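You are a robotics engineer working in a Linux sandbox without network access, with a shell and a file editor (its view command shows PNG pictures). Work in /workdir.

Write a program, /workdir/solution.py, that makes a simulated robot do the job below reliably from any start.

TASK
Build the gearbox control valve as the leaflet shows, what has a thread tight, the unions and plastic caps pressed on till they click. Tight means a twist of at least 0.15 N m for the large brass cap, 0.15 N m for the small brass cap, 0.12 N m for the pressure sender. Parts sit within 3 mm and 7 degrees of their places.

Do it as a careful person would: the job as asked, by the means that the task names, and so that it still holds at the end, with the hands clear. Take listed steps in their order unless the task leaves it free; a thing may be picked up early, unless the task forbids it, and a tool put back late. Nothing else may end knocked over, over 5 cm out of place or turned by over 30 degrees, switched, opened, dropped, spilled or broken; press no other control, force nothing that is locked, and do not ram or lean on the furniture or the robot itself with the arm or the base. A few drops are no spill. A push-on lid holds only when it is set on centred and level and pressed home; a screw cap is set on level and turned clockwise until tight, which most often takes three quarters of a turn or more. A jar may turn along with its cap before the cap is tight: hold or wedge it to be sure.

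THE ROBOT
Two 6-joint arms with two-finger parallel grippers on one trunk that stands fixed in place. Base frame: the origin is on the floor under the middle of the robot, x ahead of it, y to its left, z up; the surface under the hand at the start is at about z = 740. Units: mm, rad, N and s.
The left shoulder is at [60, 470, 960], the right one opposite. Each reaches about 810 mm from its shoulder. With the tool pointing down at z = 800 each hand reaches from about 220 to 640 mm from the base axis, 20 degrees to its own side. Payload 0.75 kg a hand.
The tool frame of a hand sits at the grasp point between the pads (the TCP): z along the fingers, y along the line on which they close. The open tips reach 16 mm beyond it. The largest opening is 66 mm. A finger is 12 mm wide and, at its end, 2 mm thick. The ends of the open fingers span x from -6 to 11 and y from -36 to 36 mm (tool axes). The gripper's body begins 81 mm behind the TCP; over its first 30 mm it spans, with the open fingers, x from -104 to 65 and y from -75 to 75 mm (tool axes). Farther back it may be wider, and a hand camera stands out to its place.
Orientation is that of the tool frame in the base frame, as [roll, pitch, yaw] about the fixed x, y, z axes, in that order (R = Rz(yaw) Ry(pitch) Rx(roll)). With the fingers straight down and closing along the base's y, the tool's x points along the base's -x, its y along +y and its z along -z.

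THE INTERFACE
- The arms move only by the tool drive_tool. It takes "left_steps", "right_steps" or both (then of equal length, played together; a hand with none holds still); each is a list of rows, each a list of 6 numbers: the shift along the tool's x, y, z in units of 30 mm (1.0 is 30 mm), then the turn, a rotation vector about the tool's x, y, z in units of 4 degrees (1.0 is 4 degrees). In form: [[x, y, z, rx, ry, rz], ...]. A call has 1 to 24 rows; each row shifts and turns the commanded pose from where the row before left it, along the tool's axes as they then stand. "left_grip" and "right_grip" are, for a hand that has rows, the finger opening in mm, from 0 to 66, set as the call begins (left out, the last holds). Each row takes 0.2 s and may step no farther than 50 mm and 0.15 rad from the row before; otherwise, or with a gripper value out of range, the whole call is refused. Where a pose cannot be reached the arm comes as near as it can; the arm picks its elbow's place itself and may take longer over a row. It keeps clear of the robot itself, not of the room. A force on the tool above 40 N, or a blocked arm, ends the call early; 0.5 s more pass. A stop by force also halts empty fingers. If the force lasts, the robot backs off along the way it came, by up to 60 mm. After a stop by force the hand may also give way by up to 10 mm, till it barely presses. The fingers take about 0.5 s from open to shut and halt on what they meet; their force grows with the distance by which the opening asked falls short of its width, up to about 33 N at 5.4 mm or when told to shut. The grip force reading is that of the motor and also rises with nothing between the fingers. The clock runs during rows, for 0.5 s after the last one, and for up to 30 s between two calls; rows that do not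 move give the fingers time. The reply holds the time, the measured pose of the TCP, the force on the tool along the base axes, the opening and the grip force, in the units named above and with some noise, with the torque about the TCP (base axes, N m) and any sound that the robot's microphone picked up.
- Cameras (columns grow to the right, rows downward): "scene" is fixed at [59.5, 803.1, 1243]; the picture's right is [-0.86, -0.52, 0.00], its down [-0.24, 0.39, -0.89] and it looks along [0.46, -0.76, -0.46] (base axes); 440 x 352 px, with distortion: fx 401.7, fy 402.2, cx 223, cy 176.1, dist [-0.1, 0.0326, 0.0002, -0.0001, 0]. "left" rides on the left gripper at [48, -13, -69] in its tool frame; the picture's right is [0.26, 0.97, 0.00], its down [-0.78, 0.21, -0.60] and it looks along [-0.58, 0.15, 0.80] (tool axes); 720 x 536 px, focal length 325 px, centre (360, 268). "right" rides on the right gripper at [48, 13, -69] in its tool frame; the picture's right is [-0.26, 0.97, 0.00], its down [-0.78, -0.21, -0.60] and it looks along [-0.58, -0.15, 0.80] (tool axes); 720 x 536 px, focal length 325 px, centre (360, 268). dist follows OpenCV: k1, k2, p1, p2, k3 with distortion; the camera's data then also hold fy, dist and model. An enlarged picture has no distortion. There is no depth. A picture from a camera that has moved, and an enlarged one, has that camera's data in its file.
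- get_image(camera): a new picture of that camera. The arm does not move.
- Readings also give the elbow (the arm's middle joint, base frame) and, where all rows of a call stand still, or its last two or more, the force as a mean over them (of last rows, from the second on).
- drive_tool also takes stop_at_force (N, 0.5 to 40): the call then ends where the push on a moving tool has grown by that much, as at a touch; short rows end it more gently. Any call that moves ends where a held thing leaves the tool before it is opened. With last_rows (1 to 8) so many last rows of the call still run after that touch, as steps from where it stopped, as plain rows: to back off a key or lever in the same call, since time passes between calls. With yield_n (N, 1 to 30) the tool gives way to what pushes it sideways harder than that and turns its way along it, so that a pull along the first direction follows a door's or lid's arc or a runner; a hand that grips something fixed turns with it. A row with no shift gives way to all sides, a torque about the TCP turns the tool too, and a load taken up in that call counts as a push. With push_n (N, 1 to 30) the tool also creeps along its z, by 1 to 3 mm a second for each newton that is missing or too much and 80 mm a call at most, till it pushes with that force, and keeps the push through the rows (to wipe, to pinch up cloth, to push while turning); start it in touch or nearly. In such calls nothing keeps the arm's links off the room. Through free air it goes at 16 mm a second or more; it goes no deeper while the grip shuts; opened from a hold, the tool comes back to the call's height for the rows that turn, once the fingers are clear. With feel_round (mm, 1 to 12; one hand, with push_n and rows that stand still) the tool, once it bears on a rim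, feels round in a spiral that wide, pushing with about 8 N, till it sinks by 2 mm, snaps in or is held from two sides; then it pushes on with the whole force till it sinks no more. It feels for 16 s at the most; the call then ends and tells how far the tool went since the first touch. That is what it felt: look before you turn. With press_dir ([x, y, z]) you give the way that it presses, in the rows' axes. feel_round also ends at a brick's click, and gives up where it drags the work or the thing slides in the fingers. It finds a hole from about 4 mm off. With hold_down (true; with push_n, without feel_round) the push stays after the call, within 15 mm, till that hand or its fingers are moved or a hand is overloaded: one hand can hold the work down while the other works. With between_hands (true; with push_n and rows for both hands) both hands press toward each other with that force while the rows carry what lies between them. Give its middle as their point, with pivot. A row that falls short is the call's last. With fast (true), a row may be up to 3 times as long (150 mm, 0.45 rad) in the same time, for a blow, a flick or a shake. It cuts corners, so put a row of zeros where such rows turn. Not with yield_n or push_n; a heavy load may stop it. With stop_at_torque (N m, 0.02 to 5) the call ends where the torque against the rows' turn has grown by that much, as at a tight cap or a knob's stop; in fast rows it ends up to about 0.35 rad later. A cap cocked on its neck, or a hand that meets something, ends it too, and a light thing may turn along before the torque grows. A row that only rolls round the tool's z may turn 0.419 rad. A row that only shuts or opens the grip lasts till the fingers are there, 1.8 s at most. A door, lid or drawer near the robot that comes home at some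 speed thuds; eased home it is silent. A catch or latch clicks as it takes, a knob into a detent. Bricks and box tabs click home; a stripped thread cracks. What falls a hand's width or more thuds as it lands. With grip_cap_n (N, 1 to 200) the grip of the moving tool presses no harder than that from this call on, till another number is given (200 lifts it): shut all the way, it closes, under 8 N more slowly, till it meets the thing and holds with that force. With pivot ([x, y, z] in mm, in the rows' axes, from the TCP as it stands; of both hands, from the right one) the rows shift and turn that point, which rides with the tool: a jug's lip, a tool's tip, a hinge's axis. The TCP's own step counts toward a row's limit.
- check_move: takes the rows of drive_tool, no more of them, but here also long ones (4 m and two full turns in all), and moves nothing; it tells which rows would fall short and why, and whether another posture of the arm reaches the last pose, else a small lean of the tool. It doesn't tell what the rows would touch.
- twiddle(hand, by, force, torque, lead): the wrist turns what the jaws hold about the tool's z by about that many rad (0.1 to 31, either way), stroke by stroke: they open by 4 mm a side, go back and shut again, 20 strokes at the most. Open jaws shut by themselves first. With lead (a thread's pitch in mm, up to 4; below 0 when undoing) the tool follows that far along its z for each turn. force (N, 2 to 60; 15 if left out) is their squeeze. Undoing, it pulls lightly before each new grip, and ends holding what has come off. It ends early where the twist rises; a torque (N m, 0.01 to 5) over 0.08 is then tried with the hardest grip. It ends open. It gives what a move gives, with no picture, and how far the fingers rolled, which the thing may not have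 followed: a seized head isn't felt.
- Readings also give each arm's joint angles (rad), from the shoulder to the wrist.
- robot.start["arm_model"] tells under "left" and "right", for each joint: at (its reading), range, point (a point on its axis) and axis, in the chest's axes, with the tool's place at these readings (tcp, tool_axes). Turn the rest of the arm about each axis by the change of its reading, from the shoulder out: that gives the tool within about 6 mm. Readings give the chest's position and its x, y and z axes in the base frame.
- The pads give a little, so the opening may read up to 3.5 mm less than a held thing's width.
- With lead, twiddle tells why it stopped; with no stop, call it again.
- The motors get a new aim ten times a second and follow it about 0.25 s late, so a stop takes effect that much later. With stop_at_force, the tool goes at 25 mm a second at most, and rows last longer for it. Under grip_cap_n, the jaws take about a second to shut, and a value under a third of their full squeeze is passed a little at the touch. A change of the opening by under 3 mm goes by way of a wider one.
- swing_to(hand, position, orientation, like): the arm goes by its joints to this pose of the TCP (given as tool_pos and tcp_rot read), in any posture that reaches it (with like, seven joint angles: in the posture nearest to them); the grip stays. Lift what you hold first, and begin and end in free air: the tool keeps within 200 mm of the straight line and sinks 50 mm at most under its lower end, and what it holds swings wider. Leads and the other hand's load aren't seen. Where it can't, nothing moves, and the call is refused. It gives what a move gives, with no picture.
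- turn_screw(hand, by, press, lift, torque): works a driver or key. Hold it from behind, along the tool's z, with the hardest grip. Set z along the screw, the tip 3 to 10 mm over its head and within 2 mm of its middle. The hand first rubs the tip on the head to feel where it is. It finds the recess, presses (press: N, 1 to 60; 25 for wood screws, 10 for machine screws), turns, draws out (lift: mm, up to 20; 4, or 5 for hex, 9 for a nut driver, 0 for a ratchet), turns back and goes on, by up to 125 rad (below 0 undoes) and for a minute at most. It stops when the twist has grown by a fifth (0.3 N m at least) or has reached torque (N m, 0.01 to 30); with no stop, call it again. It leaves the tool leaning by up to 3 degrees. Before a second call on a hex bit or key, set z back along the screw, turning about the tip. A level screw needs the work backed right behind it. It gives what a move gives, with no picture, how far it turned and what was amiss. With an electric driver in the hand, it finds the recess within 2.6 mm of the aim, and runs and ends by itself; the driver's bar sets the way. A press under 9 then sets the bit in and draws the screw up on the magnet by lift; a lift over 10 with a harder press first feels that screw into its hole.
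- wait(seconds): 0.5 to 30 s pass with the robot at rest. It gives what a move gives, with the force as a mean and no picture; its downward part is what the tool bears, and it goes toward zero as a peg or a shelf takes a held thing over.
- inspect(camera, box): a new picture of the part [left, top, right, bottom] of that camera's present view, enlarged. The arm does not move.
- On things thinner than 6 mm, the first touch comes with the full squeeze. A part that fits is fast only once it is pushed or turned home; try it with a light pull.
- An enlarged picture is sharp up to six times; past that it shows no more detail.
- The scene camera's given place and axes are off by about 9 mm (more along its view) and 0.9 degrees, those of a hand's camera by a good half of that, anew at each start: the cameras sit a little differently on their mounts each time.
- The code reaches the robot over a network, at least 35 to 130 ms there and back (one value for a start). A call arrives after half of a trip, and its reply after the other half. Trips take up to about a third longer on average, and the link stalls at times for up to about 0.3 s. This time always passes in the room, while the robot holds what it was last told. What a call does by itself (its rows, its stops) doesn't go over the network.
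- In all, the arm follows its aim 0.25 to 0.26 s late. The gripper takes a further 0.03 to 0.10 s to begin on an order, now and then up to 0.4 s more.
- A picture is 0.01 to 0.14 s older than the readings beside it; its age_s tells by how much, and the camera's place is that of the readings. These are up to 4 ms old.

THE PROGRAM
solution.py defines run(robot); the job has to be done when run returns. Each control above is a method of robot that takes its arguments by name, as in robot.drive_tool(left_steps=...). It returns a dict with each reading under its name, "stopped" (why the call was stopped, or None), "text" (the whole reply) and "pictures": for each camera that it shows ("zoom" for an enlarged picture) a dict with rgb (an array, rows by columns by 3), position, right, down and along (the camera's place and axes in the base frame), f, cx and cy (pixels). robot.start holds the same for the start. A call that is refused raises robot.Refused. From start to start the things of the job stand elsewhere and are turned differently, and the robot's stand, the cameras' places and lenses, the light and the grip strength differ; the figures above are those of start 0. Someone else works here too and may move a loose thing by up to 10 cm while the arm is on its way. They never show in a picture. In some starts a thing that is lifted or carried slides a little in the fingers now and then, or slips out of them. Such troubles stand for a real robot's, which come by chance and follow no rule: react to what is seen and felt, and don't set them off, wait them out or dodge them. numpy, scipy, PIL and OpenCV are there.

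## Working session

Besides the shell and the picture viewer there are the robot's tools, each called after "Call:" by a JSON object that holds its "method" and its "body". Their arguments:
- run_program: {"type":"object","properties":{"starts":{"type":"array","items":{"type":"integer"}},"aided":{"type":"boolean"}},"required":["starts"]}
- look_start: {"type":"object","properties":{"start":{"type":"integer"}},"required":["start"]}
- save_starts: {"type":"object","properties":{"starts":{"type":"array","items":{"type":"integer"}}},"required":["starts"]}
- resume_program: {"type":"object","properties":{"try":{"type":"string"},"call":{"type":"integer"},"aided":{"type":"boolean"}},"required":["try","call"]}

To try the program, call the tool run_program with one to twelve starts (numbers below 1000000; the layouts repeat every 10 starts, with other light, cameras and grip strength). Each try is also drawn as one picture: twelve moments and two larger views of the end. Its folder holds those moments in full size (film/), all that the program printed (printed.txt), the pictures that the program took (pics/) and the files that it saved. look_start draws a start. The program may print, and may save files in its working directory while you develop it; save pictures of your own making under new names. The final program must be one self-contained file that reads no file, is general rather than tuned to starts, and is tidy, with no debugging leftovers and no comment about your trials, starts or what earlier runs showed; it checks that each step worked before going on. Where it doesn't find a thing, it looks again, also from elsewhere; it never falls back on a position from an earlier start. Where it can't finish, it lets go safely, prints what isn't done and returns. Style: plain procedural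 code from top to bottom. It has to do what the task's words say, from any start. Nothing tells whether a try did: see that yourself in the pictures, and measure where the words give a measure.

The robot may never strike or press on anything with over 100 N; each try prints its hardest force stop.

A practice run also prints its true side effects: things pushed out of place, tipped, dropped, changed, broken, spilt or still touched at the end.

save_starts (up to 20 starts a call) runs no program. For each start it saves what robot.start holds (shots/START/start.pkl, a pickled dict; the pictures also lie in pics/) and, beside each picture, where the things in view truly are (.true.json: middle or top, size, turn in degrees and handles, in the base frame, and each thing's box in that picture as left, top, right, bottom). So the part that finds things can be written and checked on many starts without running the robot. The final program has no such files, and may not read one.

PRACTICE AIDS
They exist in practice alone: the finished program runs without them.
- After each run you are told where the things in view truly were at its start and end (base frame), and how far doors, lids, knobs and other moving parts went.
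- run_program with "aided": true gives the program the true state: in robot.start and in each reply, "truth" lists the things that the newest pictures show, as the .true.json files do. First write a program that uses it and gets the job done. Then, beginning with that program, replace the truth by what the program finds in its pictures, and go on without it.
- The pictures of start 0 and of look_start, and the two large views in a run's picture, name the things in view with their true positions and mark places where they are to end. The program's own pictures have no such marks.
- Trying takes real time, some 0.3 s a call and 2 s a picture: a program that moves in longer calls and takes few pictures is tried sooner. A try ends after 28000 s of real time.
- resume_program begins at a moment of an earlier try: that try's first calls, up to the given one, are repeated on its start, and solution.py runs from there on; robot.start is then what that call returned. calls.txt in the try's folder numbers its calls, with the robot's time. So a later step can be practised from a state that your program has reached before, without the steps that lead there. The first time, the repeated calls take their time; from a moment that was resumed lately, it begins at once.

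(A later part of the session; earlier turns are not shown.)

```bash
cd /workdir && cat src/20_see.py src/30_survey.py
```

```text
# ---------------------------------------------------------------- fitting edge models to pictures
# An edge model is (points, tangents, polarity). Polarity +1 means that the picture is brighter to the
# right of the tangent, -1 darker, 0 either.

def camera_axes(picture):
    u, _, v = np.linalg.svd(np.array([picture["right"], picture["down"], picture["along"]]).T)
    return u @ v


def camera_mount(hand, errors=None):
    errors = ARM[hand]["errors"] if errors is None else errors
    p, R = ARM[hand]["mount"]
    return p + errors[15:18], rot(errors[12:15]) @ R


def camera_pose(view, errors=None):
    errors = ARM[view["hand"]]["errors"] if errors is None else errors
    return compose(forward(view["hand"], true_joints(view["q"], errors)), camera_mount(view["hand"], errors))


def compose(outer, inner):
    return outer[0] + outer[1] @ inner[0], outer[1] @ inner[1]


def relative(frame, pose):
    return frame[1].T @ (pose[0] - frame[0]), frame[1].T @ pose[1]


def make_view(hand, picture):
    rgb = picture["rgb"].astype(np.float32)
    return {"hand": hand, "q": ARM[hand]["q"], "width": ARM[hand]["width"], "f": picture["f"],
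            "centre": np.array([picture["cx"], picture["cy"]]) - 0.5, "rgb": rgb, "smooth": cv2.GaussianBlur(rgb, (0, 0), 0.8)}


def look(robot, hand):
    view = make_view(hand, robot.get_image(camera=hand)["pictures"][hand])
    view["hidden"] = finger_mask(view)
    return view


def project(view, pose, points):
    """Pixels and depths of a thing's points; pose is the thing's pose in the camera's frame."""
    seen = points @ pose[1].T + pose[0]
    depth = np.maximum(seen[:, 2], 1.0)
    return seen[:, :2] / depth[:, None] * view["f"] + view["centre"], depth


def segment(a, b, count, polarity=0):
    a, b = np.array(a, float), np.array(b, float)
    points = a + np.outer((np.arange(count) + 0.5) / count, b - a)
    return points, np.tile((b - a) / np.linalg.norm(b - a), (count, 1)), np.full(count, polarity)


def circle(centre, radius, count, polarity=0):
    a = np.arange(count) * 2 * np.pi / count
    return centre + radius * np.c_[np.cos(a), np.sin(a), 0 * a], np.c_[-np.sin(a), np.cos(a), 0 * a], np.full(count, polarity)


def joined(edges):
    return tuple(np.concatenate(column) for column in zip(*edges))


def some(edges, keep):
    return tuple(column[keep] for column in edges)


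def outline(view, pose, edges):
    """The edges that fall in the free part of the picture, with their pixels and normals there."""
    pixels, depth = project(view, pose, edges[0])
    height, width = view["rgb"].shape[:2]
    keep = (depth > 15) & (pixels > 4).all(1) & (pixels < [width - 5, height - 5]).all(1)
    if "hidden" in view:
        keep[keep] = ~view["hidden"][pixels[keep, 1].astype(int), pixels[keep, 0].astype(int)]
    edges, pixels = some(edges, keep), pixels[keep]
    tangent = project(view, pose, edges[0] + 0.1 * edges[1])[0] - pixels
    tangent /= np.linalg.norm(tangent, axis=1)[:, None] + 1e-12
    return edges, pixels, np.c_[-tangent[:, 1], tangent[:, 0]]


def sample(image, pixels):
    pixels = pixels.astype(np.float32)
    return cv2.remap(image, pixels[..., 0], pixels[..., 1], cv2.INTER_LINEAR, borderMode=cv2.BORDER_REPLICATE)


def nearest_edges(view, pixels, normals, polarity, reach):
    """Distance along each normal to the best edge within reach, and that edge's strength."""
    steps = np.arange(-reach - 1, reach + 1.01, 0.5)
    line = pixels[:, None] + normals[:, None] * steps[None, :, None]
    aside = np.c_[-normals[:, 1], normals[:, 0]][:, None]
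    profile = sum(sample(view["smooth"], line + aside * k) for k in (-1, 0, 1)) / 3
    slope, steps = profile[:, 2:] - profile[:, :-2], steps[1:-1]
    strength = np.where(polarity[:, None] == 0, np.sqrt((slope**2).mean(2) + 3 * slope.var(2)), slope.mean(2) * polarity[:, None])
    middle = strength[:, 1:-1]
    peak = (middle >= strength[:, 2:]) & (middle > strength[:, :-2])
    merit = peak * np.sqrt(np.maximum(middle, 0)) * np.exp(-0.5 * (steps[1:-1] / (0.8 * reach))**2)
    best, row = merit.argmax(1) + 1, np.arange(len(pixels))
    a, b, c = strength[row, best - 1], strength[row, best], strength[row, best + 1]
    return steps[best] + np.clip(0.25 * (a - c) / np.minimum(a - 2 * b + c, -1e-6), -0.5, 0.5), b * (merit.max(1) > 0)


def nudged(pose, change):
    """A pose shifted and turned in its own axes."""
    return pose[0] + pose[1] @ change[:3], pose[1] @ rot(change[3:])


def difference(pose, other):
    p, R = relative(pose, other)
    return np.r_[p, rot_vector(R)]


def fit_edges(shots, pose, doubt, reaches, expected=None):
    """Fits a thing's pose. shots are (view, camera pose, edge model as a function of the camera's place in the
    thing's frame); doubt is how far the six pose values may lie from the expected ones, in the thing's axes.
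    Returns the pose, the share and the number of edge points that agree, and their information matrix."""
    expected = pose if expected is None else expected
    stiffness = np.diag(1 / np.array(doubt, float)**2)
    share, count, information = 0.0, 0, np.zeros((6, 6))
    for reach in reaches:
        matches, total = [], 0
        for view, camera, model in shots:
            edges, pixels, normals = outline(view, relative(camera, pose), model(relative(pose, camera)[0]))
            total += len(pixels)
            if len(pixels):
                distance, strength = nearest_edges(view, pixels, normals, edges[2], reach)
                good = strength > 2.0
                matches.append((view, camera, edges[0][good], (pixels + normals * distance[:, None])[good], normals[good]))
        if sum(len(match[2]) for match in matches) < 8:
            return pose, 0.0, 0, np.zeros((6, 6))
        for _ in range(4):
            misses, slopes = [], []
            for view, camera, points, found, normals in matches:
                p, R = relative(camera, pose)
                pixels, depth = project(view, (p, R), points)
                pull = np.c_[normals * view["f"], -((pixels - view["centre"]) * normals).sum(1)] / depth[:, None] @ R
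                misses.append(((found - pixels) * normals).sum(1))
                slopes.append(np.c_[pull, np.cross(points, pull)])
            miss, slope = np.concatenate(misses), np.vstack(slopes)
            weight = 1 / (1 + (miss / max(0.4, reach / 4))**2) / max(1.0, reach / 3)**2
            information = slope.T @ (slope * weight[:, None])
            pull = slope.T @ (miss * weight) + stiffness @ difference(pose, expected)
            pose = nudged(pose, np.linalg.solve(information + stiffness, pull))
        count = int((np.abs(miss) < 0.9).sum())
        share = count / total
    return pose, share, count, information


def edge_scores(view, pose, edges, shifts):
    """How well the edges match the picture for each shift of the thing (in its own axes), from 0 to 1."""
    if "slopes" not in view:
        light = cv2.GaussianBlur(np.sqrt(view["rgb"] + 4), (0, 0), 1.3)
        across, down = cv2.Sobel(light, -1, 1, 0), cv2.Sobel(light, -1, 0, 1)
        view["slopes"] = np.dstack([(across**2).sum(2), (down**2).sum(2), (across * down).sum(2), 1 - view["hidden"]]).astype(np.float32)
    pixels = project(view, pose, edges[0])[0]
    tangent = project(view, pose, edges[0] + 0.1 * edges[1])[0] - pixels
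    u, v = (tangent / (np.linalg.norm(tangent, axis=1)[:, None] + 1e-12)).T
    pixels = project(view, pose, (edges[0] + shifts[:, None]).reshape(-1, 3))[0].reshape(len(shifts), -1, 2)
    xx, yy, xy, free = sample(view["slopes"], np.clip(pixels, -9, 9999)).transpose(2, 0, 1)
    free = free * ((pixels > 2) & (pixels < np.array(view["rgb"].shape[1::-1]) - 3)).all(2)
    crosswise, lengthwise = xx * v**2 + yy * u**2 - 2 * xy * u * v, xx * u**2 + yy * v**2 + 2 * xy * u * v
    match = np.maximum(crosswise - 4 * lengthwise, 0) / (crosswise + lengthwise + 1.5)
    return (match * free).sum(1) / (free.sum(1) + 0.15 * len(u))


def best_shifts(scores, shifts, apart, count):
    chosen = []
    for _ in range(count):
        chosen.append(shifts[scores.argmax()])
        scores = np.where(np.linalg.norm(shifts - chosen[-1], axis=1) < apart, -1, scores)
    return chosen


# ---------------------------------------------------------------- the fingers as the camera sees them

def finger_edges(width, eye):
    edges = []
    for side in (-1, 1):
        near, far, back, outer, outer_end = [
            (x, side * (width / 2 + y), z)
            for x, y, z in ((8.55, -0.04, 16), (-1.6, -0.04, 16), (-18.96, 4.84, -32.85), (8.14, 1.91, 16), (15.05, 16.88, -17.85))]
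        edges.append(segment(outer, outer_end, 25, -side))
        if width / 2 - side * eye[1] > 6:
            edges += [segment(far, back, 25, side), some(segment(near, far, 10, side), slice(1, -1))]
    return joined(edges)


def finger_mask(view):
    """The pixels that the fingers cover, and a little more."""
    mask = np.zeros(view["rgb"].shape[:2], np.uint8)
    tool = relative(camera_mount(view["hand"]), (np.zeros(3), np.eye(3)))
    tip = [(8.55, 0, 16), (-1.6, 0, 16), (8.14, 1.9, 16), (-30, 8, -64), (21, 30, -48), (20, 4, -40)]
    knuckle = [(20, 1, -40), (27, 3, -48), (27, 40, -48), (22, 60, -60), (25, 1, -66), (-30, 8, -64), (-30, 60, -64)]
    for side in (-1, 1):
        for corners in (tip, knuckle):
            points = np.array([(x, side * (view["width"] / 2 + y), z) for x, y, z in corners])
            pixels = np.clip(project(view, tool, points)[0], -20000, 20000)
            cv2.fillConvexPoly(mask, cv2.convexHull(pixels.astype(np.int32)), 1)
    margin = 2 * int(3 * view["f"] / 325) + 1
    return cv2.dilate(mask, np.ones((margin, margin), np.uint8)) > 0


def fit_fingers(views):
    """The tool's pose in the camera's frame, from pictures of the fingers at different openings."""
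    nominal = relative(ARM[views[0]["hand"]]["mount"], (np.zeros(3), np.eye(3)))
    shifts = np.mgrid[-16:17:2, -14:15:1, -16:17:2].reshape(3, -1).T
    score = np.zeros(len(shifts))
    for view in views:
        light = cv2.GaussianBlur(np.log(view["rgb"].mean(2) + 10), (0, 0), 2.5)
        gradient = np.dstack([cv2.Sobel(light, -1, 1, 0), cv2.Sobel(light, -1, 0, 1)])
        edges, _, normals = outline(view, nominal, finger_edges(view["width"], ARM[view["hand"]]["mount"][0]))
        pixels = project(view, nominal, (edges[0] + shifts[:, None]).reshape(-1, 3))[0].reshape(len(shifts), -1, 2)
        score += (sample(gradient, pixels) * normals * edges[2][:, None]).sum((1, 2))
    origin = (np.zeros(3), np.eye(3))
    shots = [(view, origin, lambda eye, width=view["width"]: finger_edges(width, eye)) for view in views]
    guess = nudged(nominal, np.r_[shifts[score.argmax()], 0, 0, 0])
    return fit_edges(shots, guess, [8, 8, 8, 0.01, 0.01, 0.01], (10, 6, 3, 2), nominal)


# ---------------------------------------------------------------- the block and the boards
# Their frames lie on their top faces, with x along the block's front to its right end and y to the rear.

BLOCK_HEIGHT, BOARD_HEIGHT = 55.0, 18.0
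PORTS = {  # x, y, height of the rim, radius of the bore
    "spool": (-70, -12, 0, 11.2), "in": (0, -25, 0, 8.75), "out": (52, -25, 0, 6.15), "sender": (76, 22, 0, 7.15),
    "large": (-26, 22, 8, 10.2), "small": (28, 23, 8, 7.2)}
HALF_SIZE = {"left board": (100.0, 100.0), "right board": (100.0, 100.0), "block": (95.0, 45.0)}
FIXTURE_HEIGHT = {"block": BLOCK_HEIGHT, "left board": BOARD_HEIGHT, "right board": BOARD_HEIGHT}
FIXTURES = {}  # x, y, z, yaw of each
SIGHTINGS = []


def fixture_pose(name, values=None):
    values = FIXTURES[name] if values is None else values
    return values[:3], rot_z(values[3])


def block_edges(eye):
    edges = [circle(np.array([x, y, z]), radius, 28, 1) for x, y, z, radius in PORTS.values()]
    edges += [segment((-50, -45, 0), (90, -45, 0), 30), segment((95, -40, 0), (95, 40, 0), 20),
              segment((90, 45, 0), (-90, 45, 0), 36), segment((-95, 40, 0), (-95, -20, 0), 16)]
    if eye[1] < -65:
        label = [(-23.9, -45, -31.5), (76, -45, -31.5), (76, -45, -11.85), (-23.9, -45, -11.85)]
        edges += [segment(label[k], label[(k + 1) % 4], 5 if k % 2 else 14, 1) for k in range(4)]
    return joined(edges)


def board_edges(name, eye):
    x, y = HALF_SIZE[name]
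    corners = [(-x, -y, 0), (x, -y, 0), (x, y, 0), (-x, y, 0)]
    return joined([some(segment(corners[k], corners[(k + 1) % 4], 50), slice(3, -3)) for k in range(4)])


def fixture_model(name):
    return block_edges if name == "block" else lambda eye: board_edges(name, eye)


def from_above(view, image, height, corner, size, cell):
    """A picture resampled on a level grid (rows along x), and where that is in plain view."""
    x, y = np.meshgrid(corner[0] + cell * np.arange(size[0]), corner[1] + cell * np.arange(size[1]), indexing="ij")
    world = relative(camera_pose(view), (np.zeros(3), np.eye(3)))
    pixels, depth = project(view, world, np.c_[x.ravel(), y.ravel(), np.full(x.size, height)])
    pixels = np.clip(pixels, -50, 2000).reshape(*x.shape, 2)
    seen = (depth.reshape(x.shape) > 20) & (pixels > 2).all(2) & (pixels < np.array(image.shape[1::-1]) - 3).all(2)
    return sample(image, pixels), seen & (sample(view["hidden"].astype(np.float32), pixels) < 0.5)


def tint(view):
    """Logarithms of red and blue against green, relative to the table's colour."""
    light = np.log(view["smooth"] + 4) - np.log(ARM[view["hand"]]["table colour"] + 4)
    return light[..., 0] - light[..., 1], light[..., 2] - light[..., 1]


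def fixture_guesses(view, name):
    """The likeliest places of a board (a wooden square) or of the block (six dark holes) in a picture."""
    cell, half = 2.0, 66
    corner, size = (250, -550 if name == "right board" else -200), (260, 420)
    height = TABLE_Z + FIXTURE_HEIGHT[name]
    red, blue = tint(view)
    if name == "block":
        light = np.log(view["rgb"].mean(2) + 4)
        top, seen = from_above(view, light, height, corner, size, cell)
        grey = from_above(view, ((red > 0.08) & (red < 0.45) & (blue > -0.1)).astype(np.float32), height, corner, size, cell)[0]
        pits = cv2.morphologyEx(cv2.GaussianBlur(top, (0, 0), 1.2), cv2.MORPH_BLACKHAT, np.ones((15, 15), np.uint8))
        evidence = cv2.dilate(np.minimum(cv2.GaussianBlur(pits, (0, 0), 1.5), 0.6) * seen, np.ones((3, 3), np.uint8))
        evidence *= cv2.blur(grey, (15, 15))
    else:
        wood, seen = from_above(view, ((red > 0.3) & (red < 0.85) & (blue < -0.1)).astype(np.float32), height, corner, size, cell)
        evidence = (2 * wood - 1) * seen
    x, y = np.mgrid[-half:half + 1, -half:half + 1] * cell
    guesses = []
    for yaw in np.radians(np.arange(-150, -29, 4) if name == "block" else np.arange(-134, -45, 4)):
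        along, across = np.cos(yaw) * x + np.sin(yaw) * y, np.cos(yaw) * y - np.sin(yaw) * x
        for scale in (0.92, 1.0, 1.08):
            if name == "block":
                shape = sum(np.hypot(along - scale * px, across - scale * py) < 3 for px, py, _, _ in PORTS.values())
                shape = shape / shape.sum() - 1.0 * (inside := (np.abs(along) < 90) & (np.abs(across) < 40)) / inside.sum()
            else:
                out = np.maximum(np.abs(along) - scale * HALF_SIZE[name][0], np.abs(across) - scale * HALF_SIZE[name][1])
                shape = 1.0 * (out < 0) - 2.0 * ((out > 0) & (out < 16))
            score = cv2.filter2D(evidence.astype(np.float32), -1, shape.astype(np.float32), borderType=cv2.BORDER_CONSTANT)
            if name != "block":
                side = corner[1] + cell * np.arange(size[1]) > 100
                score[:, side != (name == "left board")] = -1e9
            i, j = np.unravel_index(score.argmax(), score.shape)
            eye = camera_pose(view)[0]
            place = eye + (np.array([corner[0] + cell * i, corner[1] + cell * j, height]) - eye) / scale
            guesses.append((score[i, j], (place, rot_z(yaw))))
    return [pose for _, pose in sorted(guesses, key=lambda guess: -guess[0])[:8]]


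def fit_fixture(view, name, loose):
    """The pose of a board or the empty block in a picture, and how exact that is. None if it isn't found."""
    shots = [(view, camera_pose(view), fixture_model(name))]
    if loose:
        fits = [fit_edges(shots, guess, [20, 20, 20, 0.1, 0.1, 0.1], (14, 10, 6, 3, 2)) for guess in fixture_guesses(view, name)]
    else:
        fits = [fit_edges(shots, fixture_pose(name), [4, 4, 4, 0.03, 0.03, 0.03], reaches) for reaches in ((10, 6, 3, 2), (4, 2, 2))]
    pose, share, count, information = max(fits, key=lambda fit: fit[2])
    return (pose, information) if share >= 0.6 and count >= (110 if name == "block" else 80) else None


def note_fixture(name, pose):
    FIXTURES[name] = np.r_[pose[0][:2], TABLE_Z + FIXTURE_HEIGHT[name], np.radians(yaw_of(pose[1]))]


def sight_fixture(view, name, loose=False):
    """Fits the block or a board in a picture and keeps the result for the calibration. True if it was found."""
    found = fit_fixture(view, name, loose)
    if found is None:
        return False
    pose, information = found
    if name not in FIXTURES:
        note_fixture(name, pose)
    SIGHTINGS.append({"hand": view["hand"], "q": view["q"], "name": name, "pose": relative(camera_pose(view), pose),
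                      "weight": weight_of(information, [0.15, 0.15, 0.15, 0.002, 0.002, 0.001])})
    return True


def weight_of(information, floor):
    """The matrix that turns a pose difference into residuals, trusting no value to less than its floor."""
    covariance = np.linalg.inv(information + 1e-6 * np.eye(6)) + np.diag(np.square(floor))
    return np.linalg.cholesky(np.linalg.inv(covariance)).T


def calibrate():
    """Solves for the errors of both arms and the places of the fixtures from all sightings so far."""
    names = list(FIXTURES)
    usual = np.r_[np.zeros(6), 0, 0, 0.0003, 0.0045, 0.002, 0, np.zeros(6)]
    spread = np.r_[0.03, 0.02, 0.02, 0.06, 0.03, 0.06, 1e-5, 0.0003, 0.0006, 0.003, 0.003, 1e-5, [0.008] * 3, [8] * 3]

    def residuals(x):
        errors = dict(zip(HANDS, x[:36].reshape(2, 18)))
        places = dict(zip(names, x[36:].reshape(-1, 4)))
        out = [(errors[hand] - usual) / spread for hand in HANDS]
        out += [[(places[name][2] - TABLE_Z - FIXTURE_HEIGHT[name]) / 0.3] for name in names]
        for hand in HANDS:
            tool, weight = ARM[hand]["fingers"]
            out.append(weight @ difference(tool, relative(camera_mount(hand, errors[hand]), (np.zeros(3), np.eye(3)))))
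        for seen in SIGHTINGS:
            predicted = relative(camera_pose(seen, errors[seen["hand"]]), fixture_pose(seen["name"], places[seen["name"]]))
            miss = seen["weight"] @ difference(seen["pose"], predicted)
            out.append(miss / (1 + miss @ miss / 25)**0.25)
        return np.concatenate(out)

    x = np.concatenate([ARM[hand]["errors"] for hand in HANDS] + [FIXTURES[name] for name in names])
    x = least_squares(residuals, x, x_scale="jac", max_nfev=12).x
    for k, hand in enumerate(HANDS):
        ARM[hand]["errors"] = x[18 * k:18 * k + 18]
    FIXTURES.update(zip(names, x[36:].reshape(-1, 4)))


# ---------------------------------------------------------------- survey and calibration

CLEAR_Z = 875.0
PARK = {"left": (np.array([330.0, 300.0, 900.0]), leaning(-25, 0)), "right": (np.array([330.0, -300.0, 900.0]), leaning(25, 0))}
SEARCH_POSES = {  # TCP, yaw, lean
    ("left", "block"): [((400, 170, 980), -15, 27), ((420, 120, 940), -25, 25), ((380, 200, 930), -25, 20), ((440, 160, 960), -5, 25)],
    ("left", "left board"): [((380, 330, 1000), -5, 22), ((420, 380, 960), -10, 10), ((400, 300, 940), 15, 15)],
    ("right", "right board"): [((380, -200, 1000), 10, 22), ((420, -240, 960), 25, 15), ((400, -160, 940), 5, 20)],
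    ("right", "block"): [((380, -60, 960), 40, 30), ((410, -40, 920), 35, 32), ((360, -20, 930), 30, 30)]}
CALIBRATION_VIEWS = {  # fixture, yaw off the arm's bearing, lean, distance of the camera
    "left": [("block", 35, 30, 190), ("block", -20, 15, 190), ("block", 10, 35, 150), ("block", 30, 10, 160), ("block", -10, 30, 170),
             ("left board", -25, 25, 210), ("left board", 25, 5, 220), ("left board", 0, 35, 200)],
    "right": [("block", -25, 35, 210), ("block", 10, 35, 230), ("right board", -30, 30, 210), ("right board", 25, 10, 210),
              ("right board", -10, 5, 230), ("right board", 15, 35, 190)]}


def viewing_pose(hand, target, yaw, lean, distance):
    """A pose within reach that shows the target above the fingertips."""
    ray = np.array([-0.33, 0.09 if hand == "left" else -0.09, 0.94])
    choices = []
    for other_lean in range(0, 42, 2):
        for farther in range(0, 200, 20):
            R = leaning(bearing(hand, target) + yaw, other_lean)
            p = target - R @ (ARM[hand]["mount"][0] + ray * (distance + farther))
            p[2] = max(p[2], CLEAR_Z)
            choices.append((1000 * max(awkwardness(hand, p, R), 0) + abs(other_lean - lean) + farther / 2, (p, R)))
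    return min(choices, key=lambda choice: choice[0])[1]


def park(robot, hand):
    if np.linalg.norm(true_pose(hand)[0] - PARK[hand][0]) > 25:
        travel(robot, hand, PARK[hand], CLEAR_Z)


def make_room_for(robot, hand):
    park(robot, "right" if hand == "left" else "left")


def find_fingers(robot, hand):
    for shift in ((0, 0, -50), (-30, 30, -30), (0, -60, -40)):
        views = []
        for opening in (30, 66):
            travel(robot, hand, (PARK[hand][0] + shift, PARK[hand][1]), grip=opening, rest=4)
            views.append(make_view(hand, robot.get_image(camera=hand)["pictures"][hand]))
        pose, share, _, information = fit_fingers(views)
        if share > 0.8:
            ARM[hand]["fingers"] = pose, weight_of(information, [0.1, 0.05, 0.1, 0.004, 0.002, 0.002])
            ARM[hand]["table colour"] = np.median(views[0]["rgb"][10:120].reshape(-1, 3), 0)
            return
    raise Trouble(f"the {hand} camera does not show its fingers")


def find_fixture(robot, hand, name):
    for p, yaw, lean in SEARCH_POSES[hand, name]:
        travel(robot, hand, (np.array(p, float), leaning(yaw, lean)), rest=2)
        if sight_fixture(look(robot, hand), name, loose=True):
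            calibrate()
            return
    raise Trouble(f"the {hand} camera does not find the {name}")


def survey(robot):
    for hand in ("right", "left"):
        find_fingers(robot, hand)
    calibrate()
    for hand in HANDS:
        find_fixture(robot, hand, hand + " board")
        find_fixture(robot, hand, "block")
        found = 0
        for name, yaw, lean, distance in CALIBRATION_VIEWS[hand]:
            travel(robot, hand, viewing_pose(hand, FIXTURES[name][:3], yaw, lean, distance), CLEAR_Z, rest=2)
            view = look(robot, hand)
            if sight_fixture(view, name) or sight_fixture(view, name, loose=True):
                found += 1
                calibrate()
        if found < 3:
            raise Trouble(f"the {hand} arm could not be calibrated")
        travel(robot, hand, PARK[hand])
```

```bash
cd /workdir && cat src/40_parts.py src/45_where.py
```

```text
# ---------------------------------------------------------------- the parts
# A part's frame has its origin in the middle of its foot and z along its axis. A profile lists (radius, height)
# from the foot up and on to the bore, if the top is open; a hexagon is (width across flats, from, to).

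PARTS = {  # grip: height and width; slot: the board and the foot's place on it
    "piston": {"grip": (17, 20), "slot": ("left board", 66, 66, 0),
               "profile": [(10, 0.6), (10, 4.5), (10, 6.4), (10, 14.7), (10, 16.6), (10, 20.5), (8.8, 21.8)]},
    "ball": {"grip": (9.5, 14), "slot": ("left board", 66, -66, 7), "profile": [(7, 0), (7, 14)]},
    "yellow spring": {"grip": (27, 19), "slot": ("left board", 0, 0, -14), "profile": [(9.5, 0), (9.5, 34), (7.4, 34)]},
    "green spring": {"grip": (27, 14), "slot": ("left board", 66, 0, -14), "profile": [(6.6, 0), (6.6, 34), (5, 34)]},
    "large brass cap": {"grip": (14, 32), "slot": ("right board", -66, 66, 0), "hexagon": (32, 0.6, 20),
                        "profile": [(14.7, 20), (14.7, 24.2), (14.2, 24.8)]},
    "small brass cap": {"grip": (14, 25), "slot": ("right board", 0, 66, 0), "hexagon": (24.8, 0.7, 20.3),
                        "profile": [(11.4, 20.3), (11.4, 24.2), (10.7, 24.8)]},
    "pressure sender": {"grip": (27, 20), "slot": ("right board", 66, 66, -8), "hexagon": (21.8, 8, 16.5),
                        "profile": [(6.8, 0), (6.8, 8), (10, 16.5), (10, 30.5), (9.1, 31.3)]},
    "strainer": {"grip": (23, 17), "slot": ("left board", 0, -66, 0),
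                 "profile": [(7.9, 0), (7.9, 4.2), (7.9, 25.7), (8.2, 26.2), (8.2, 29.2), (4.85, 29.2)]},
    "inlet union": {"grip": (28, 14), "slot": ("right board", -66, 0, -10),
                    "profile": [(8.35, 0), (8.35, 10), (12.4, 10), (12.4, 18.2), (6.85, 18.2), (6.85, 32.4), (5, 33.8)]},
    "outlet union": {"grip": (28, 10), "slot": ("right board", 0, 0, -10),
                     "profile": [(5.9, 0), (5.9, 10), (9.9, 10), (9.9, 18.1), (5, 18.2), (5, 32.6), (3.1, 34)]},
    "yellow dust cap": {"grip": (15.5, 22), "slot": ("right board", -66, -66, 0),
                        "profile": [(9.55, 0), (9.55, 14.7), (11.05, 14.7), (11.05, 17.2)]},
    "blue dust cap": {"grip": (15.5, 18), "slot": ("right board", 0, -66, 0),
                      "profile": [(7.4, 0), (7.4, 14.9), (9.1, 14.9), (9.1, 17.4)]},
    "spool": {"grip": (50, 14), "slot": ("left board", -66, 66, -14),
              "profile": [(10.9, 0), (10.9, 30.7), (14.8, 30.7), (14.8, 35.8), (6.8, 36.2), (6.8, 60.2)]},
    "lever": {"grip": (10, 28), "slot": ("left board", -66, 0, 0), "profile": [(14.2, 0), (14.2, 11.7), (7.5, 11.7)]},
    "black cap": {"grip": (11, 22), "slot": ("left board", 0, 66, 0), "profile": [(11.05, 0), (11.05, 15), (10.1, 17.2)]}}
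LEVER_ARM = (8.0, 68.0, 6.0)  # half its width, its length from the hub's axis, the height of its top


def inside_part(part, points):
    """Whether points lie well within the part, its bore taken as filled."""
    radii, heights = np.array(part["profile"], float).T
    radius, z = np.hypot(points[..., 0], points[..., 1]), points[..., 2]
    limit = np.interp(z, heights + 1e-3 * np.arange(len(heights)), radii)
    inside = (z > heights[0] + 0.1) & (z < heights[-1] - 0.1) & (radius < limit - 0.2)
    if "hexagon" in part:
        flats, low, high = part["hexagon"]
        angle = np.arctan2(points[..., 1], points[..., 0]) % (np.pi / 3) - np.pi / 6
        inside |= (z > low + 0.1) & (z < high - 0.1) & (radius * np.cos(angle) < flats / 2 - 0.8)
    return inside


def part_edges(name, eye, above=-1.0, round_only=False):
    """The part's rims and outlines that an eye can see, leaving out what lies lower on it than above."""
    part = PARTS[name]
    if name == "ball":
        sight = eye - 7 * UP
        distance = np.linalg.norm(sight)
        points, tangents, polarity = circle(UP * 49 / distance, 7 * np.sqrt(1 - 49 / distance**2), 48)
        turn = rot_z(np.arctan2(sight[1], sight[0])) @ rot_y(np.arccos(sight[2] / distance))
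        return points @ turn.T + 7 * UP, tangents @ turn.T, polarity
    edges = [circle(z * UP, radius, int(4 * radius) + 8) for radius, z in part["profile"]]
    azimuth, distance = np.arctan2(eye[1], eye[0]), max(np.hypot(eye[0], eye[1]), 1e-6)
    for (radius, low), (upper_radius, high) in zip(part["profile"], part["profile"][1:]):
        if radius == upper_radius and high - low > 2 and distance > radius:
            for side in (-1, 1):
                out = rot_z(azimuth + side * np.arccos(radius / distance))[:, 0] * radius
                edges.append(segment(out + low * UP, out + high * UP, int(high - low)))
    if "hexagon" in part and not round_only:
        flats, low, high = part["hexagon"]
        corners = [rot_z(k * np.pi / 3)[:, 0] * flats / np.sqrt(3) for k in range(7)]
        for corner, following in zip(corners, corners[1:]):
            edges += [segment(corner + z * UP, following + z * UP, 10) for z in (low, high - 0.5)]
            edges.append(segment(corner * 0.99 + (low + 1) * UP, corner * 0.99 + (high - 1) * UP, int(high - low)))
    if name == "lever" and not round_only:
        edges += [segment((x, -14, LEVER_ARM[2]), (x, -LEVER_ARM[1], LEVER_ARM[2]), 30) for x in (-LEVER_ARM[0], LEVER_ARM[0])]
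    edges = joined(edges)
    edges = some(edges, edges[0][:, 2] >= above)
    sight = eye - edges[0]
    sight /= np.linalg.norm(sight, axis=1)[:, None]
    rays = edges[0][:, None] + sight[:, None] * np.r_[0.8:8:0.8, 8:60:2.0][:, None]
    return some(edges, ~inside_part(part, rays).any(1))


def part_height(name):
    return PARTS[name]["profile"][-1][1]


def girth(name):
    """The height of a lying part's axis."""
    part = PARTS[name]
    return part["hexagon"][0] / 2 if "hexagon" in part else max(radius for radius, _ in part["profile"])


def slot_pose(name):
    board, *place = PARTS[name]["slot"]
    return compose(fixture_pose(board), (np.array(place, float), np.eye(3)))


def covered(view, things):
    """A copy of a view in which what lies behind these parts, given as (name, pose), is left out."""
    mask = np.zeros(view["hidden"].shape, np.uint8)
    for name, pose in things:
        part = PARTS[name]
        rings = sorted(part["profile"] + [(part["hexagon"][0] * 0.58, z) for z in part["hexagon"][1:]] if "hexagon" in part else part["profile"],
                       key=lambda ring: ring[1])
        solids = [np.vstack([circle(z * UP, radius + 1, 16)[0] for radius, z in pair]) for pair in zip(rings, rings[1:])]
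        if name == "lever":
            solids.append(np.array([(x, y, z) for x in (-9, 9) for y in (0, -LEVER_ARM[1]) for z in (0, LEVER_ARM[2])]))
        for points in solids:
            pixels, depth = project(view, relative(camera_pose(view), pose), points)
            if depth.min() > 5:
                cv2.fillConvexPoly(mask, cv2.convexHull(pixels.astype(np.int32)), 1)
    return {key: view[key] for key in view if key != "slopes"} | {"hidden": view["hidden"] | (mask > 0)}


# ---------------------------------------------------------------- where the parts are and where they go
# Heights are those of a part's foot above the block's top: where it meets its port, and where it ends.

MOUNTS = {  # port, meets, ends, how; in the leaflet's order
    "piston": ("large", 8, -36, "drop"), "ball": ("small", 10, -28, "drop"),
    "yellow spring": ("large", 8, -14, "drop"), "green spring": ("small", 8, -14, "drop"),
    "large brass cap": ("large", 10, 0, "screw"), "small brass cap": ("small", 10, 0, "screw"),
    "pressure sender": ("sender", 0, -8, "screw"), "strainer": ("in", 0, -40, "drop"),
    "inlet union": ("in", 0, -10, "click"), "outlet union": ("out", 0, -10, "click"),
    "yellow dust cap": ("in", 24, 9, "click"), "blue dust cap": ("out", 24, 9, "click"),
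    "spool": ("spool", 0, -32, "set"), "lever": ("spool", 29, 5, "set"), "black cap": ("spool", 29, 17, "click")}
MOUNTED = []
PLACES = {}  # pose and floor height of the loose parts that are not in their slots
LOST = {}  # for a part that has to be looked for, the point near which it is expected
SEARCH_VIEWS = ((-18, 12, 240), (18, 22, 210))  # yaw off the arm's bearing, lean, distance of the camera


def mount_pose(name, height=None, block=None):
    port, _, end, _ = MOUNTS[name]
    place = np.array([*PORTS[port][:2], end if height is None else height], float)
    return compose(fixture_pose("block") if block is None else block, (place, np.eye(3)))


def rim_height(name):
    return PORTS[MOUNTS[name][0]][2]


def stands_out(name):
    return MOUNTS[name][2] + part_height(name) > 10


def whereabouts(name):
    return PLACES.get(name, (slot_pose(name), TABLE_Z + BOARD_HEIGHT))


def other_parts(name):
    """Name and pose of all other parts that can be seen or be in the way."""
    return [(other, mount_pose(other) if other in MOUNTED else whereabouts(other)[0])
            for other in PARTS if other != name and (other not in MOUNTED or stands_out(other))]


def floor_heights(points, margin=0.0):
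    heights = np.full(len(points), TABLE_Z)
    for name, half in HALF_SIZE.items():
        p, R = fixture_pose(name)
        heights[(np.abs((points - p) @ R)[:, :2] < np.add(half, margin)).all(1)] = TABLE_Z + FIXTURE_HEIGHT[name]
    return heights


def lies(pose):
    return pose[1][2, 2] < 0.7


def hidden_below(pose, floor):
    """How much of a part's length is sunk into the floor, less a little."""
    return -1.0 if lies(pose) else floor - pose[0][2] - 0.5


def mounted_edges(name, eye):
    """The round edges of a mounted part in the block's frame."""
    foot = mount_pose(name, block=(0.7 * UP, np.eye(3)))[0]  # the edges of the block itself are chamfered by that much
    points, tangents, polarity = part_edges(name, eye - foot, rim_height(name) + 0.5 - foot[2], round_only=True)
    return points + foot, tangents, polarity


def block_shots(view, hiding):
    """Shots of the block and of each part that sits firmly on it, with what is nearer to the camera left out."""
    camera, shots = camera_pose(view), []
    view = covered(view, hiding)
    standing = [name for name in MOUNTED if stands_out(name)]
    for name in sorted(standing, key=lambda name: np.linalg.norm(mount_pose(name, MOUNTS[name][2] + 12)[0] - camera[0])):
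        if MOUNTS[name][3] != "drop":
            shots.append((view, camera, lambda eye, name=name: mounted_edges(name, eye)))
        view = covered(view, [(name, mount_pose(name))])
    return shots + [(view, camera, block_edges)]


def find_block(view, hiding, reach=16, turn=6):
    """The block's pose as this picture shows it, within a reach and a turn in degrees of where it was.
    hiding lists (name, pose) of parts in the way that aren't mounted yet."""
    camera, block, shots = camera_pose(view), fixture_pose("block"), block_shots(view, hiding)
    fits = [fit_edges(shots, block, [1, 1, 1, 0.005, 0.005, 0.01], (5, 3, 2))]
    if fits[0][1] < 0.7:
        step = 0.5 + reach / 55
        shifts = np.mgrid[-reach:reach:step, -reach:reach:step, 0:1].reshape(3, -1).T
        for angle in np.radians(np.arange(-turn, turn + 1, 2)):
            pose = nudged(block, np.array([0, 0, 0, 0, 0, angle]))
            seen = [(free, outline(free, relative(camera, pose), model(relative(pose, camera)[0]))[0]) for free, _, model in shots]
            scores = sum(len(edges[0]) * edge_scores(free, relative(camera, pose), some(edges, slice(None, None, 2)), shifts)
                         for free, edges in seen if len(edges[0]))
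            guess = nudged(pose, np.r_[shifts[np.argmax(scores)], 0, 0, 0])
            fits.append(fit_edges(shots, guess, [2, 2, 1, 0.005, 0.005, 0.03], (7, 5, 3, 2)))
    pose, share, count, _ = max(fits, key=lambda fit: fit[2])
    say('  block seen', dd(block, pose), round(share, 2), count, len(fits)) #DEV
    if share < 0.5 or count < 30:
        LOST["block"] = block[0]
        raise Trouble("the block is not where it was")
    LOST.pop("block", None)
    note_fixture("block", pose)
    return pose


def search_block(robot):
    make_room_for(robot, "left")
    for yaw, lean, distance in SEARCH_VIEWS * 2:
        travel(robot, "left", viewing_pose("left", FIXTURES["block"][:3], yaw, lean, distance + 40), CLEAR_Z, grip=66, rest=2)
        try:
            return find_block(look(robot, "left"), [], 110, 30)
        except Trouble:
            continue
    raise Trouble("the block is not found")


def part_shots(views, name, above):
    return [(view, camera_pose(view), lambda eye: part_edges(name, eye, above)) for view in views]


def fit_resting(views, name, pose, floor, reaches, height_doubt=0.5):
    """Fits a part that stands or lies on a floor, from a guess of its pose."""
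    upright_axis = np.abs(pose[1][2]) > 0.7
    doubt = np.r_[np.where(upright_axis, height_doubt, 2), np.where(upright_axis, 0.1, 0.06 if lies(pose) else 0.004)]
    return fit_edges(part_shots(views, name, hidden_below(pose, floor)), pose, doubt, reaches)


def shift_scores(view, name, pose, above, shifts):
    """How well a part matches a picture for each shift from a pose, in the base's axes."""
    camera = camera_pose(view)
    return edge_scores(view, relative(camera, pose), part_edges(name, relative(pose, camera)[0], above), shifts @ pose[1])


def locate(view, name, pose, floor):
    """Finds a part within some millimetres of a pose. Returns its pose and how well it matches."""
    shifts = np.mgrid[-12:12.1:0.6, -12:12.1:0.6, 0:1].reshape(3, -1).T
    scores = shift_scores(view, name, pose, hidden_below(pose, floor), shifts)
    fits = [fit_resting([view], name, (pose[0] + shift, pose[1]), floor, (3, 2, 2)) for shift in best_shifts(scores, shifts, 1.5, 3)]
    return max(fits, key=lambda fit: fit[2])[:2]


def resting_poses(name):
    """The ways in which a part can stand or lie on a floor, about the origin."""
    turns = [rot_z(angle) for angle in np.radians(np.arange(0, 360, 15))]
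    poses = [(np.zeros(3), R) for R in turns[:24 if name == "lever" else 4 if "hexagon" in PARTS[name] else 1]]
    if name not in ("ball", "lever"):
        on_side = np.array([[0, 0, 1.0], [1, 0, 0], [0, 1, 0]])
        poses += [(girth(name) * UP - R[:, 0] * part_height(name) / 2, R @ on_side) for R in turns]
    return poses


def likely_poses(view, name, centre, count):
    """The poses on the table, a board or the block within 125 mm of a point that match a picture best, with their floors."""
    shifts = np.mgrid[-24:25:1.5, -24:25:1.5, 0:1].reshape(3, -1).T
    guesses = []
    for tile in centre * [1, 1, 0] + np.mgrid[-100:101:50, -100:101:50, 0:1].reshape(3, -1).T:
        floors = floor_heights(tile + shifts)
        for floor in np.unique(floors):
            for p, R in resting_poses(name):
                scores = shift_scores(view, name, (tile + floor * UP + p, R), -1.0, shifts[floors == floor])
                guesses.append((scores.max(), (tile + floor * UP + p + shifts[floors == floor][scores.argmax()], R), floor))
    return [guess[1:] for guess in sorted(guesses, key=lambda guess: -guess[0])[:count]]


def spot_part(views, name, centre):
    """The pose and floor of a part that two pictures agree on: in its slot, at its port or loose. None if there is none."""
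    views = [covered(view, other_parts(name)) for view in views]
    port, rim = mount_pose(name), FIXTURES["block"][2] + rim_height(name)
    heights = np.outer(np.arange(max(0, rim + 8 - port[0][2] - part_height(name)), 60, 0.5), UP)
    at_port = raised(port, heights[shift_scores(views[0], name, port, part_height(name) - 8, heights).argmax(), 2])
    guesses = [(slot_pose(name), TABLE_Z + BOARD_HEIGHT), (at_port, max(rim, at_port[0][2]))]
    guesses += [guess for view in views for guess in likely_poses(view, name, centre, 25)]
    fits = [fit_resting(views, name, pose, floor, (5, 3, 2), 1.5)[:3] + (floor,) for pose, floor in guesses]
    pose, share, count, floor = max(fits, key=lambda fit: fit[1]**2 * np.sqrt(fit[2]))
    say('  search', [(f[0][0].round().tolist(), lies(f[0]), round(f[1], 2), f[2]) for f in sorted(fits, key=lambda fit: -fit[1]**2 * np.sqrt(fit[2]))[:4]]) #DEV
    return (pose, floor) if share > 0.55 and count > 40 else None


def search(robot, name):
    """Looks for a part that has been moved or has fallen: first where it is expected, then all over the table."""
    near = LOST[name]
    centres = [near, slot_pose(name)[0]] + sorted((np.array([x, y, TABLE_Z]) for x in (350.0, 540.0) for y in range(-290, 471, 190)),
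                                                  key=lambda centre: np.linalg.norm(centre - near))
    for centre in centres:
        hand, views = "left" if centre[1] > -20 else "right", []
        make_room_for(robot, hand)
        for yaw, lean, distance in SEARCH_VIEWS:
            travel(robot, hand, viewing_pose(hand, np.r_[centre[:2], TABLE_Z + 20], yaw, lean, distance), CLEAR_Z, grip=66, rest=2)
            views.append(look(robot, hand))
        board = fit_fixture(views[0], hand + " board", False) or fit_fixture(views[0], hand + " board", True)
        if board is not None and np.linalg.norm(board[0][0] - FIXTURES[hand + " board"][:3]) < 120:
            note_fixture(hand + " board", board[0])
        found = spot_part(views, name, centre)
        if found is not None:
            PLACES[name] = found
            del LOST[name]
            return
    raise Trouble(f"the {name} is not found")
```

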